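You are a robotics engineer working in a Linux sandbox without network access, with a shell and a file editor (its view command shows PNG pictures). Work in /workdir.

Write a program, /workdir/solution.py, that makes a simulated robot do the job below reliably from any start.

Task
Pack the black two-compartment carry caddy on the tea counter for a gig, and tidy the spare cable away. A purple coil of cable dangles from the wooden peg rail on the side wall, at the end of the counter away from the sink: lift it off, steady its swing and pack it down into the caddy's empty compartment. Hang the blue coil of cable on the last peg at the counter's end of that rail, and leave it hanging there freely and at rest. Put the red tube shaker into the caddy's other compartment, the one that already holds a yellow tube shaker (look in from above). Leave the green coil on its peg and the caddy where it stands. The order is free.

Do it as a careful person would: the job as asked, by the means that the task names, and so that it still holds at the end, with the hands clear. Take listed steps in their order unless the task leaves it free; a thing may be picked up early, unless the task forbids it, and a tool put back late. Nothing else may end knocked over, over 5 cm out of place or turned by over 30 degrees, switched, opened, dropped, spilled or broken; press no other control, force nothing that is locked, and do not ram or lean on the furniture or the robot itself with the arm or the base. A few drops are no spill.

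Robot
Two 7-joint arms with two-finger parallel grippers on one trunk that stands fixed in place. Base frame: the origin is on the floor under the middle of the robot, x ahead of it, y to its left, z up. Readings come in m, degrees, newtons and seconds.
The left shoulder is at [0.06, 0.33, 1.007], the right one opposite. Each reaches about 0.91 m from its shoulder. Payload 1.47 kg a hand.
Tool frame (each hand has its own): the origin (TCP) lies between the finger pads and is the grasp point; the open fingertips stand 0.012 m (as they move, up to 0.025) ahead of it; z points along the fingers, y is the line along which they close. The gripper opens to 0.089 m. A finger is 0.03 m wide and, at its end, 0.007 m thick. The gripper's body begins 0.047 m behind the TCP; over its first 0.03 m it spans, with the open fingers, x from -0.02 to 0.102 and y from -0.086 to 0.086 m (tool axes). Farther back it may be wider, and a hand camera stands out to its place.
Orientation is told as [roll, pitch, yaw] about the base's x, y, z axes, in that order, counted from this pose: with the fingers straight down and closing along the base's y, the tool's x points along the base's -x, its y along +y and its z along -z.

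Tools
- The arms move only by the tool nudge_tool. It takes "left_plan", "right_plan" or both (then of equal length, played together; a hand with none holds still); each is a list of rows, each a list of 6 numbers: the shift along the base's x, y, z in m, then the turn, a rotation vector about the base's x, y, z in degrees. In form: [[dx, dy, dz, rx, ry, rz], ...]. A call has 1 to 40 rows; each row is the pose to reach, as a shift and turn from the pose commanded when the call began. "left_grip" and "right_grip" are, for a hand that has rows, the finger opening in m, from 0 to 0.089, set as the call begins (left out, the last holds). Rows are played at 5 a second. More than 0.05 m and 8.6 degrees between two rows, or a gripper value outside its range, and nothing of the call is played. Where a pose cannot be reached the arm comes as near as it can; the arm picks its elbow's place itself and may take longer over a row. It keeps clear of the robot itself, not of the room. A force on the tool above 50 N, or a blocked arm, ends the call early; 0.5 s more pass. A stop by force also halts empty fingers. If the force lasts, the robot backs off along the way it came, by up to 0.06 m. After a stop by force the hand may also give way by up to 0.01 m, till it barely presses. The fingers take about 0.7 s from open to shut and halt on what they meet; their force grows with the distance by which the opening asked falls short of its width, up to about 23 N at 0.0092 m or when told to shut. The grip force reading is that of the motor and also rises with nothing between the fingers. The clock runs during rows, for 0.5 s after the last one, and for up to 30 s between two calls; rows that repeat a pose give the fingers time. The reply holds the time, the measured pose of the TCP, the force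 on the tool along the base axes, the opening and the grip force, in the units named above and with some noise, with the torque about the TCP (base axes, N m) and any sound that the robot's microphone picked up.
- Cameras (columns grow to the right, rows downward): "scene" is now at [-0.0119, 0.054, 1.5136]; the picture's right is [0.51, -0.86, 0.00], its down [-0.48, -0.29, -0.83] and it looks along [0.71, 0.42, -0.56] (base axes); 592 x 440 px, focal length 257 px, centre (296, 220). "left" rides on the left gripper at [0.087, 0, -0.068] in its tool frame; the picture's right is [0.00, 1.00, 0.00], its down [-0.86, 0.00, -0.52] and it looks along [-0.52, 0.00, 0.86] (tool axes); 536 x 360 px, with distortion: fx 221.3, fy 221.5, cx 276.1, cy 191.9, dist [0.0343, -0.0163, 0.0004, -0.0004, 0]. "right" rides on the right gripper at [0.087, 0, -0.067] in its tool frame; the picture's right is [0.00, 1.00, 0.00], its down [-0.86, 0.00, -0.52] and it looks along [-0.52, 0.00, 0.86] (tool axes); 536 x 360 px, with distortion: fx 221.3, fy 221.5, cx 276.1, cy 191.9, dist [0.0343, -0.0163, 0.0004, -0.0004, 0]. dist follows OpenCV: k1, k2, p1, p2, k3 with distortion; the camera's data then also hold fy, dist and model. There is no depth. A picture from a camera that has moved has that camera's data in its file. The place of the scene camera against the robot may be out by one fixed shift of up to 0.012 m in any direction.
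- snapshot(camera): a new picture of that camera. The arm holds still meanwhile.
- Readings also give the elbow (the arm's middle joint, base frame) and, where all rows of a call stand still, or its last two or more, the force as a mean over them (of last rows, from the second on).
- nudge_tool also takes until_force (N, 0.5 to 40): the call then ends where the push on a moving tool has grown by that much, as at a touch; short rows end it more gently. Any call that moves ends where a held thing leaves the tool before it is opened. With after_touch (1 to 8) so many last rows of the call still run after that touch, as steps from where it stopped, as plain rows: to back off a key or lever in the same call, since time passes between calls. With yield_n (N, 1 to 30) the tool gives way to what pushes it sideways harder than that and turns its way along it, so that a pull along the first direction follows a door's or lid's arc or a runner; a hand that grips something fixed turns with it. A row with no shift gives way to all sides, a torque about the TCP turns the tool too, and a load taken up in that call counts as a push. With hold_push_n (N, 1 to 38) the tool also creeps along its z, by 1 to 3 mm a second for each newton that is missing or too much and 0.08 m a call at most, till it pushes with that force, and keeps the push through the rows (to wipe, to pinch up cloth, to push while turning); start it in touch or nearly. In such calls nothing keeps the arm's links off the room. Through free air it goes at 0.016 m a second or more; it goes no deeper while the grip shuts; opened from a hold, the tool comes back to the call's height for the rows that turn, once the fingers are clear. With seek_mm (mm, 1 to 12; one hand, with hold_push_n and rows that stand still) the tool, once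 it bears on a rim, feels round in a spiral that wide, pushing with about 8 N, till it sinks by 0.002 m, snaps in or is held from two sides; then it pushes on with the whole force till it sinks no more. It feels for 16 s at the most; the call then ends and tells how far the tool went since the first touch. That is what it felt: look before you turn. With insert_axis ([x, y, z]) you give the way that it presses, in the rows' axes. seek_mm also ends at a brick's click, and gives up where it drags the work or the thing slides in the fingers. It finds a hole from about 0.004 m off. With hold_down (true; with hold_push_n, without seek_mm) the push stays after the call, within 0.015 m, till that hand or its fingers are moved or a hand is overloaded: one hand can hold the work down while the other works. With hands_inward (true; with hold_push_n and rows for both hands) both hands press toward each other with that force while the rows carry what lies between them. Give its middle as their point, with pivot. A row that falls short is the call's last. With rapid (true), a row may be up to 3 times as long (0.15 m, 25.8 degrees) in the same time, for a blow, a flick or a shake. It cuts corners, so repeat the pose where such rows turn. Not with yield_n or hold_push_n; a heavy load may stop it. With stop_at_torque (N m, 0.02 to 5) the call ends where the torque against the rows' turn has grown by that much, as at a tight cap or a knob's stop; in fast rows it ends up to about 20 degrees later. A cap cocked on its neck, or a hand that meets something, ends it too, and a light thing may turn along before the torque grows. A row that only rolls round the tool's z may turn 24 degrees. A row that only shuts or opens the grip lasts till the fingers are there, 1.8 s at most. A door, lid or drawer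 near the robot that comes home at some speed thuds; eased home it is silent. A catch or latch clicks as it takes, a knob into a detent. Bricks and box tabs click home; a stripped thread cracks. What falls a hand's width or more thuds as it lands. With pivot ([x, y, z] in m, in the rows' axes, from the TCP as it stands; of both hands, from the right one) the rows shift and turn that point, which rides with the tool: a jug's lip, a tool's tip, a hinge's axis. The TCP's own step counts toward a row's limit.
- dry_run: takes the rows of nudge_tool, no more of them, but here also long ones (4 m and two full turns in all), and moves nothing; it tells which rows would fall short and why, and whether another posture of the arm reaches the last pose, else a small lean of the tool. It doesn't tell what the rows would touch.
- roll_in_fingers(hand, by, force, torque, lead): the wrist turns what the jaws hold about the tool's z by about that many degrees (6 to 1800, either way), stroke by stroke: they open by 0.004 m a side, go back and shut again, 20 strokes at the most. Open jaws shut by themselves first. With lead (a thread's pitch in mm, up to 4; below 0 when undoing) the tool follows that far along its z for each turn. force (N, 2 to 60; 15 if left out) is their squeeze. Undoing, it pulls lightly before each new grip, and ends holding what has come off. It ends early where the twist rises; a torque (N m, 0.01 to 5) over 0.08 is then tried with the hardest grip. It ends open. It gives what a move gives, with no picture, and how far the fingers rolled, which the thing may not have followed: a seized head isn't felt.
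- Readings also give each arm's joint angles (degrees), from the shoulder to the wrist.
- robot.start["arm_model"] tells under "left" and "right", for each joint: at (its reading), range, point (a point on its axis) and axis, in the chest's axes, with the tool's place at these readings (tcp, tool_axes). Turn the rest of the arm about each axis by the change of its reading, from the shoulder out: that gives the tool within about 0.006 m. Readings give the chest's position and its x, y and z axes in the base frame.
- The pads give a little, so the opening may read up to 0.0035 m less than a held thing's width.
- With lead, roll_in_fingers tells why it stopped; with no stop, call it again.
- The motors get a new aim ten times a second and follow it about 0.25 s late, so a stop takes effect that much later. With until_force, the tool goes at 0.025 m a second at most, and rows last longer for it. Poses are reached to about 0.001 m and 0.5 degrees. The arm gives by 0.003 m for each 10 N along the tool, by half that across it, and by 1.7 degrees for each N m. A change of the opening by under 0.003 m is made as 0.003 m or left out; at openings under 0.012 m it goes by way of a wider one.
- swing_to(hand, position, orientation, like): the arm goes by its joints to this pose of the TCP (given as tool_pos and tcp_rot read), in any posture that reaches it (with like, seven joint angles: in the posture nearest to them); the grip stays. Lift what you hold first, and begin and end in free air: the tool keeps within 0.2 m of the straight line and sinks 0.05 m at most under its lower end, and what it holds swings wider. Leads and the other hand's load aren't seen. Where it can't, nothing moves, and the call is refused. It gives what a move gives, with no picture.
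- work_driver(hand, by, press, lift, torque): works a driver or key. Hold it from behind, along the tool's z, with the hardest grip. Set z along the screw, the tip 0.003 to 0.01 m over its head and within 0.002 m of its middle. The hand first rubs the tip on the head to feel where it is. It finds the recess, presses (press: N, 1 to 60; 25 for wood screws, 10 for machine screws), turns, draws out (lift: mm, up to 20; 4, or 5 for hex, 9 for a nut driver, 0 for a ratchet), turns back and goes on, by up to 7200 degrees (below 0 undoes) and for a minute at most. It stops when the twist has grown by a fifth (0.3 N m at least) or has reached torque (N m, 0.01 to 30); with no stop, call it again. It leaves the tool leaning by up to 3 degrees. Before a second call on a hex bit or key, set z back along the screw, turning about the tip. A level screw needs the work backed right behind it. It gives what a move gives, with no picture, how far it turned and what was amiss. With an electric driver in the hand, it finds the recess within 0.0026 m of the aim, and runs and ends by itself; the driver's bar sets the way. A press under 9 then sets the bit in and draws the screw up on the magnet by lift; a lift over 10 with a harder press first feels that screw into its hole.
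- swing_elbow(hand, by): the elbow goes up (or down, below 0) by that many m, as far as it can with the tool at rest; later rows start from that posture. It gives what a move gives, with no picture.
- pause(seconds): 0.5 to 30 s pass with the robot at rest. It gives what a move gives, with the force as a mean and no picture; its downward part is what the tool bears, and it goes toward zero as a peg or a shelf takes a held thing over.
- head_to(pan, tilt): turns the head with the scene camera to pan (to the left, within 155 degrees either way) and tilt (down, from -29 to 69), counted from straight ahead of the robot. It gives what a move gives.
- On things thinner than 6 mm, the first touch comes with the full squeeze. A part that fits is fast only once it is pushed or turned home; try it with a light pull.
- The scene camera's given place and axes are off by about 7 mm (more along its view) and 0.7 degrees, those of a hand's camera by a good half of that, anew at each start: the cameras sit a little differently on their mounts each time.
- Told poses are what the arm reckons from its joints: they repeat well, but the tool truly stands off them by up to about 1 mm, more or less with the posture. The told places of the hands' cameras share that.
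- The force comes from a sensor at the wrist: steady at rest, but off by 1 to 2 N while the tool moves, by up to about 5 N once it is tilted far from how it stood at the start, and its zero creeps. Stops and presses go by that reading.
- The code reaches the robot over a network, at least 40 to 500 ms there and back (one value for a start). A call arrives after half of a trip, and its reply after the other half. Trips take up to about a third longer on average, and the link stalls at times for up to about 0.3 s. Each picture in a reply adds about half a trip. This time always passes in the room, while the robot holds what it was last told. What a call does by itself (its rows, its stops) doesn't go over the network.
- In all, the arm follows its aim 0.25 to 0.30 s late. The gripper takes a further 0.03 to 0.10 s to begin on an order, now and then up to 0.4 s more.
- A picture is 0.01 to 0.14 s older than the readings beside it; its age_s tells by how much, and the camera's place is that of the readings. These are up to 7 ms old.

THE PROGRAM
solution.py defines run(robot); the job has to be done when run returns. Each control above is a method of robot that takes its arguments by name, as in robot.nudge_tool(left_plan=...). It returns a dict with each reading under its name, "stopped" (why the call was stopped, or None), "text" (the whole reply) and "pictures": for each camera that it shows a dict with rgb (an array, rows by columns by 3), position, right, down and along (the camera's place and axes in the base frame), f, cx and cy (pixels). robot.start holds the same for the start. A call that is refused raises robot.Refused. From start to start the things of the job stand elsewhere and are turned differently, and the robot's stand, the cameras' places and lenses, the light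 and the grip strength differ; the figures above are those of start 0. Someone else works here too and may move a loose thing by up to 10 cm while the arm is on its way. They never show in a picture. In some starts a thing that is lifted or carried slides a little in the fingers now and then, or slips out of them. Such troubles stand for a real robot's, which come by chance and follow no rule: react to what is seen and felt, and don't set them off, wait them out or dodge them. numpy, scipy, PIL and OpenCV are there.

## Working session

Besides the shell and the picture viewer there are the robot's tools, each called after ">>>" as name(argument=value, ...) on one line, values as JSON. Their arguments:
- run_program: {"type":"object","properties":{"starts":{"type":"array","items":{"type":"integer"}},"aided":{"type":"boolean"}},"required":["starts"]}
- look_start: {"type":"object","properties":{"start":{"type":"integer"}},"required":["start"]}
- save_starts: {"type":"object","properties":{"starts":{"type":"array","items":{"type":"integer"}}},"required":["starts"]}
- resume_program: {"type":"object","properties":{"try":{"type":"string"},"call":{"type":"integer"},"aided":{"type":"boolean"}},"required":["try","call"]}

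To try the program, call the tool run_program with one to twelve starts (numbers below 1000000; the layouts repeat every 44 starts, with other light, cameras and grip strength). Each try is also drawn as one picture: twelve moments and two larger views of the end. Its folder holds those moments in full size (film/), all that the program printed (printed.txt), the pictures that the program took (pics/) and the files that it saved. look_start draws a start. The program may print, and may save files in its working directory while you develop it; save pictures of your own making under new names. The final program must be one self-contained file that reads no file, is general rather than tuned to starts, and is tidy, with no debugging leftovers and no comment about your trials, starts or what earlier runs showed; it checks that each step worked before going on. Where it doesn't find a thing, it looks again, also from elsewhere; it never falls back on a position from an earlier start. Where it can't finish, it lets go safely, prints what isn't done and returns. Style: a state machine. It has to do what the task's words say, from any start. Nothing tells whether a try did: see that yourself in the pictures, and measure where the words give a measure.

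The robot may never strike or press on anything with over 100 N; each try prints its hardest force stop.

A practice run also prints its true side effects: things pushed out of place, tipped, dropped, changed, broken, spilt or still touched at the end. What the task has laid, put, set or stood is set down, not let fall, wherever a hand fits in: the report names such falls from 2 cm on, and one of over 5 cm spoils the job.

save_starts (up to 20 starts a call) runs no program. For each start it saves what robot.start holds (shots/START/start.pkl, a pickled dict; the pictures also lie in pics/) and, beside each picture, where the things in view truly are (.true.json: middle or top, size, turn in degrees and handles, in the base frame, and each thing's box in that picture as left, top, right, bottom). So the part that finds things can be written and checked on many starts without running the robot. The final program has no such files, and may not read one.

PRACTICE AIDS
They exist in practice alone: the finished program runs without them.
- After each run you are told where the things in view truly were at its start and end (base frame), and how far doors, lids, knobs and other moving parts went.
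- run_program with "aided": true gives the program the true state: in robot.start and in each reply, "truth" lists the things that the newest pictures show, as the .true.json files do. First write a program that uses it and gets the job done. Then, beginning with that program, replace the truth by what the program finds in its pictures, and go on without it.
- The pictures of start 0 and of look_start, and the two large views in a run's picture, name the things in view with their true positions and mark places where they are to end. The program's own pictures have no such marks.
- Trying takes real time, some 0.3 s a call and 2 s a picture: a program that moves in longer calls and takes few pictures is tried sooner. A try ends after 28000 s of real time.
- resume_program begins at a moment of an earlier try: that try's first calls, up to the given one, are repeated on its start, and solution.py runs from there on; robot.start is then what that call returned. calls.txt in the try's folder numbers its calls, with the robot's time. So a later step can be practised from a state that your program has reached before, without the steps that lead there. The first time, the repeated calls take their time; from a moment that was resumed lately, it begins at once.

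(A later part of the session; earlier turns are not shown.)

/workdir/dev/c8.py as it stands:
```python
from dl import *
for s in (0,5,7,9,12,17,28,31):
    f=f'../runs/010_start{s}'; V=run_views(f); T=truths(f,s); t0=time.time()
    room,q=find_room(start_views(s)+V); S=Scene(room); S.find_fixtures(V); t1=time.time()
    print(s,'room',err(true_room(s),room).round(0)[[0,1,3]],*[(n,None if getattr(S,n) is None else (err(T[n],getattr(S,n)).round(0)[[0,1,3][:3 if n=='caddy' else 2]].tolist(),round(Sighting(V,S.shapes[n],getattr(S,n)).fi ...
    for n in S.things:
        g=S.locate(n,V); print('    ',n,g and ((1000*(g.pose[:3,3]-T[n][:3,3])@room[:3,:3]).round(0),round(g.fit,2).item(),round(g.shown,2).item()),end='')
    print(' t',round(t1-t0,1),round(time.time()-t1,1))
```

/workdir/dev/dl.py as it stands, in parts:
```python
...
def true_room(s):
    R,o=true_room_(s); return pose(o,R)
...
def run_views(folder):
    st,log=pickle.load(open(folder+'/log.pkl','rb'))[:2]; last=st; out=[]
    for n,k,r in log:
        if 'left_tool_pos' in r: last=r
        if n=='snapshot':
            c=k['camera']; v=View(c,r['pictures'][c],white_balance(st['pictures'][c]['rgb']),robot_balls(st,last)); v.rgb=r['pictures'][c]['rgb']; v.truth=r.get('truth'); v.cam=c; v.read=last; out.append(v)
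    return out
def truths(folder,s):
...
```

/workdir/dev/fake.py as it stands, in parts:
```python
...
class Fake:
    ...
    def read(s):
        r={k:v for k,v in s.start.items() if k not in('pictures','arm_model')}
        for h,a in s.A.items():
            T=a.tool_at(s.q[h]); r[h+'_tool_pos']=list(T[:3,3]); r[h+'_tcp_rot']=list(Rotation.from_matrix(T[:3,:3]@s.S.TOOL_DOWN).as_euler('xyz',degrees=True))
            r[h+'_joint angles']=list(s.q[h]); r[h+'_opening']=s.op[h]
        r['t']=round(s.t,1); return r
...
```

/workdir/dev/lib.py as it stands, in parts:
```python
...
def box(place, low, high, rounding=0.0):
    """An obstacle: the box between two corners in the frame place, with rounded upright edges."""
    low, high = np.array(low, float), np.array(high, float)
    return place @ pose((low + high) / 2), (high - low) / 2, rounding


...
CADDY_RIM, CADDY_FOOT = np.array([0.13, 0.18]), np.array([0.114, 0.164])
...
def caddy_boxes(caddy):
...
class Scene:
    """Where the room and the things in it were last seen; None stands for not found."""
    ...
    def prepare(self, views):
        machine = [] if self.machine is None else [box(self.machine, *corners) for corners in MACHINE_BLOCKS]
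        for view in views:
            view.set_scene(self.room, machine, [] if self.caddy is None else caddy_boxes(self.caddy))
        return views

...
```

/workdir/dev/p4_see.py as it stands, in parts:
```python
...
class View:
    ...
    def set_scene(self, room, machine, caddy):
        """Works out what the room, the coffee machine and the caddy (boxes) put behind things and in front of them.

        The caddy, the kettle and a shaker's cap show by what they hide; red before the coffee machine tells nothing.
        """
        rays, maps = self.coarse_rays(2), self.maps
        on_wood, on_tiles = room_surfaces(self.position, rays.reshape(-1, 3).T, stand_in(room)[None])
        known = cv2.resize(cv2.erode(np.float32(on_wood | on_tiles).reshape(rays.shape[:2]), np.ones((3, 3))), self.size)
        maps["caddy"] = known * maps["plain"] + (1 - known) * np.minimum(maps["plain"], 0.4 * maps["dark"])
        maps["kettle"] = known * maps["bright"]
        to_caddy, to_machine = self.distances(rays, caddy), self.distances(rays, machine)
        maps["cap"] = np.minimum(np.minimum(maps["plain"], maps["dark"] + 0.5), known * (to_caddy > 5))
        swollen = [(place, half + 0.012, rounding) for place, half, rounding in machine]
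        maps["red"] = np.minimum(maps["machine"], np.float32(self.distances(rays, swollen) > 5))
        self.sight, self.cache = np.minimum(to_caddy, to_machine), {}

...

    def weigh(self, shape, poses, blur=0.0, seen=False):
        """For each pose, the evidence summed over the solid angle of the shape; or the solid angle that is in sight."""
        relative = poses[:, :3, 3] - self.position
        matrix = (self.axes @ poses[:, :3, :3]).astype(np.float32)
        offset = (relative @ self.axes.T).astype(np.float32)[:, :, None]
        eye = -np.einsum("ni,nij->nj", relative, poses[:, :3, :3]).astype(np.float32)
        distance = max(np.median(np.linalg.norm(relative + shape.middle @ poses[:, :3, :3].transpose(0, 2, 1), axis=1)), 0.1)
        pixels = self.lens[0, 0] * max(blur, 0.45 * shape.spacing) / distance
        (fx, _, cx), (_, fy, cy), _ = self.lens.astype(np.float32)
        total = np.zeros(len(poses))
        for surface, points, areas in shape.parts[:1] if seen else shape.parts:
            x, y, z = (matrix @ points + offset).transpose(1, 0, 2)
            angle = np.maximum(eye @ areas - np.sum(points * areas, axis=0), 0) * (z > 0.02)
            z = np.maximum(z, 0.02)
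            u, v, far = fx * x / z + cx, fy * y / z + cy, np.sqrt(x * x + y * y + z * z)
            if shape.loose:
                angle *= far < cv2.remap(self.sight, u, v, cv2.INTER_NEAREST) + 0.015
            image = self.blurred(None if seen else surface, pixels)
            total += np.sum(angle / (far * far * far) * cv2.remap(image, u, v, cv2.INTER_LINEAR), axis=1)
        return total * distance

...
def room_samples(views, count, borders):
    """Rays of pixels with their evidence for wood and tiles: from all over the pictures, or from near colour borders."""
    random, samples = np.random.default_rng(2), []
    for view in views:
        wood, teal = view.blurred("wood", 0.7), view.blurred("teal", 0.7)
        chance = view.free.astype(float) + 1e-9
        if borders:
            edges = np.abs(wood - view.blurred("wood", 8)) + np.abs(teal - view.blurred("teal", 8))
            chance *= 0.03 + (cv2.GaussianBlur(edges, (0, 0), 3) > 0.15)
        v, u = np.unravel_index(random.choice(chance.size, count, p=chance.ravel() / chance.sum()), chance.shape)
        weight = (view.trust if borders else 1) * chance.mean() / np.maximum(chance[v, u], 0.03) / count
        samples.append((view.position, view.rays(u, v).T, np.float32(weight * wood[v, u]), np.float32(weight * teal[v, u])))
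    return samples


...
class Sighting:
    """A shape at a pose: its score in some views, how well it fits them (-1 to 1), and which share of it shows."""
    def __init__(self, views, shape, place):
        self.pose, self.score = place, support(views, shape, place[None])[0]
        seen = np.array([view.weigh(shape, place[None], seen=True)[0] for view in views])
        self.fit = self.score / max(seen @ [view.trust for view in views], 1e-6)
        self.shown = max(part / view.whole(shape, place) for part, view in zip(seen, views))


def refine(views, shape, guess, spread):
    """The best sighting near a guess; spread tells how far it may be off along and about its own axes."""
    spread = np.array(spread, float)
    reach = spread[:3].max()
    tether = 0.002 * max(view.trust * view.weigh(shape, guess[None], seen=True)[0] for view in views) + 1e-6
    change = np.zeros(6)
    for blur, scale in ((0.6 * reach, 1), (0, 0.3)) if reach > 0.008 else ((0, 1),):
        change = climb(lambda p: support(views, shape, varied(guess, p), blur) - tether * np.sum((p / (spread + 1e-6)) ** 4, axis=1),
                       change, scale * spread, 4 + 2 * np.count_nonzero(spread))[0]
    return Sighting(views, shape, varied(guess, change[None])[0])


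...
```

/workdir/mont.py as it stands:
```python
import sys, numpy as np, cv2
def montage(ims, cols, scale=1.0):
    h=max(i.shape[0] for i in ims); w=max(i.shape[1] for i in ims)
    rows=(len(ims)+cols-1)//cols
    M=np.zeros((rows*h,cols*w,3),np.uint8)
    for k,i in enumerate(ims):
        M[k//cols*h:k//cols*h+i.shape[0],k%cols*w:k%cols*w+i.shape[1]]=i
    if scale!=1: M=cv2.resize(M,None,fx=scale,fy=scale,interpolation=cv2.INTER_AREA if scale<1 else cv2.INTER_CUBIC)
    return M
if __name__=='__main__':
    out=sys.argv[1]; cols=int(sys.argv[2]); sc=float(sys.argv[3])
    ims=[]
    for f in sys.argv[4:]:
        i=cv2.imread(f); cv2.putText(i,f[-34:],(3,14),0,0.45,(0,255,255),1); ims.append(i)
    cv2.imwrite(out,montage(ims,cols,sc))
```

```bash
cd /workdir/dev; python3 - <<'E'
s=open('p4_see.py').read()
s=s.replace("known * (to_caddy > 5))","0.5 * known * cv2.erode(np.float32(to_caddy > 5), np.ones((9, 9))))")
s=s.replace("def weigh(self, shape, poses, blur=0.0, seen=False):","def weigh(self, shape, poses, blur=0.0, seen=False, parts=None):").replace("shape.parts[:1] if seen else shape.parts:","shape.parts[:parts]:")
s=s.replace("view.weigh(shape, guess[None], seen=True)","view.weigh(shape, guess[None], seen=True, parts=1)")
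s=s.replace('''        seen = np.array([view.weigh(shape, place[None], seen=True)[0] for view in views])
        self.fit = self.score / max(seen @ [view.trust for view in views], 1e-6)''','''        seen = np.array([view.weigh(shape, place[None], seen=True, parts=1)[0] for view in views])
        coloured = np.array([view.weigh(shape, place[None], parts=1)[0] for view in views])
        trust = [view.trust for view in views]
        self.fit = coloured @ trust / max(seen @ trust, 1e-6)''')
open('p4_see.py','w').write(s)
s=open('p6_scene.py').read()
s=s.replace('''        for view in views:
            view.set_scene(self.room, machine, [] if self.caddy is None else caddy_boxes(self.caddy))''','''        caddy = [] if self.caddy is None else caddy_boxes(self.caddy) + [box(self.caddy, [*-CADDY_FOOT, -0.001], [*CADDY_FOOT, 0])]
        for view in views:
            view.set_scene(self.room, machine, caddy)''')
open('p6_scene.py','w').write(s)
E
cat p1_kin.py p2_plan.py p3_world.py p4_see.py p5_body.py p6_scene.py > lib.py; python3 c8.py | sed 's/array//g'
```

```text
0 room [-1.  6. -0.] ('caddy', ([4.0, 1.0, -1.0], 0.81)) ('machine', ([0.0, 2.0], 0.54)) ('kettle', ([-9.0, -2.0], 0.54)) ('yellow', ([1.0, -3.0], 0.53))
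     purple None     blue (([2., 3., 0.]), 0.45, 1.0)     red (([5., 6., 0.]), 0.79, 1.0) t 5.4 4.6
5 room [-4. -2.  0.] ('caddy', ([-1.0, 2.0, 179.0], 0.75)) ('machine', ([-6.0, 7.0], 0.63)) ('kettle', ([-2.0, 0.0], 0.82)) ('yellow', None)
     purple (([ 4., -4.,  5.]), 0.38, 0.43)     blue (([ 2., -1.,  0.]), 0.37, 1.0)     red (([-0., -1.,  0.]), 0.63, 1.0) t 4.9 4.3
7 room [ -6. -10.   0.] ('caddy', ([-5.0, -7.0, -3.0], 0.74)) ('machine', ([-7.0, -3.0], 0.62)) ('kettle', ([-7.0, -2.0], 0.77)) ('yellow', ([-9.0, -8.0], 0.38))
     purple (([ 2.,  9., 14.]), 0.39, 1.0)     blue (([-5., -6.,  0.]), 0.39, 1.0)     red (([-3., -4.,  0.]), 0.8, 1.0) t 5.1 4.7
9 room [-3.  4.  0.] ('caddy', ([3.0, 4.0, -5.0], 0.8)) ('machine', ([5.0, 6.0], 0.6)) ('kettle', ([5.0, 16.0], 0.73)) ('yellow', ([1.0, -10.0], 0.59))
     purple (([-14.,  17.,   9.]), 0.54, 1.0)     blue (([1., 9., 0.]), 0.4, 1.0)     red (([ 9., 15.,  0.]), 0.82, 1.0) t 5.4 4.3
12 room [ 1. -0.  0.] ('caddy', ([2.0, -0.0, -1.0], 0.79)) ('machine', ([1.0, -6.0], 0.56)) ('kettle', ([-11.0, -2.0], 0.79)) ('yellow', ([2.0, -7.0], 0.69))
     purple None     blue (([ 1., -3.,  0.]), 0.31, 1.0)     red (([ 1., -2.,  0.]), 0.47, 0.82) t 5.3 4.9
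17 room [-4.  1.  0.] ('caddy', ([2.0, 8.0, -1.0], 0.67)) ('machine', ([9.0, -2.0], 0.52)) ('kettle', ([-10.0, -2.0], 0.62)) ('yellow', ([5.0, -6.0], 0.5))
     purple (([ 4., 11.,  2.]), 0.47, 1.0)     blue (([5., 1., 0.]), 0.51, 1.0)     red (([ 6., -1.,  0.]), 0.56, 1.0) t 5.5 4.3
28 room [-3. -5.  1.] ('caddy', ([4.0, -3.0, -4.0], 0.77)) ('machine', ([-5.0, 3.0], 0.63)) ('kettle', ([2.0, 4.0], 0.85)) ('yellow', ([-4.0, -10.0], 0.83))
     purple (([ 1., -3., -6.]), 0.43, 1.0)     blue (([0., 1., 0.]), 0.46, 1.0)     red (([10., -3.,  0.]), 0.59, 1.0) t 5.4 4.1
31 room [ 4. 13. -0.] ('caddy', ([-3.0, 3.0, -1.0], 0.74)) ('machine', ([-4.0, -0.0], 0.5)) ('kettle', ([-7.0, -2.0], 0.43)) ('yellow', ([-1.0, 2.0], 0.62))
     purple (([11., 22., 16.]), 0.47, 1.0)     blue (([1., 1., 0.]), 0.36, 1.0)     red (([2., 2., 0.]), 0.8, 1.0) t 5.1 4.5
```

```bash
cd /workdir/dev; cat > c6.py <<'E'
from dl import *
ims=[]
for s in (5,9):
    f=f'../runs/010_start{s}'; V=run_views(f); T=truths(f,s); S=Scene(true_room(s)); S.caddy=T['caddy']; S.machine=T['machine']; S.prepare(V)
    for v in V[:3]:
        ims.append(v.rgb[...,::-1])
        for n in('yellow','caddy'): ims.append(cv2.cvtColor(np.uint8(127.5+127*np.clip(v.maps[n]*v.free,-1,1)),cv2.COLOR_GRAY2BGR))
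        g=Sighting([v],S.shapes['yellow'],T['yellow']); print(s,v.cam,g.fit,g.shown,g.score)
cv2.imwrite('/tmp/m.png',montage(ims[:12],3,0.6))
E
python3 c6.py
```

```text
5 left -0.1343879716608096 0.9999096569870783 -0.00029203331475613237
5 scene -0.035262508094356736 0.25636018215014267 -9.040667912837936e-05
5 left -0.09344361552147085 0.31004546506848574 -0.0002931481547089318
9 right 0.5476297178180813 0.9999087497038016 0.002310007735785096
9 scene -0.48213318849569353 0.15998697244902393 -0.00015345920954667759
9 left -0.2725660053041524 0.0008647687936926895 -1.7113274053281556e-06
```

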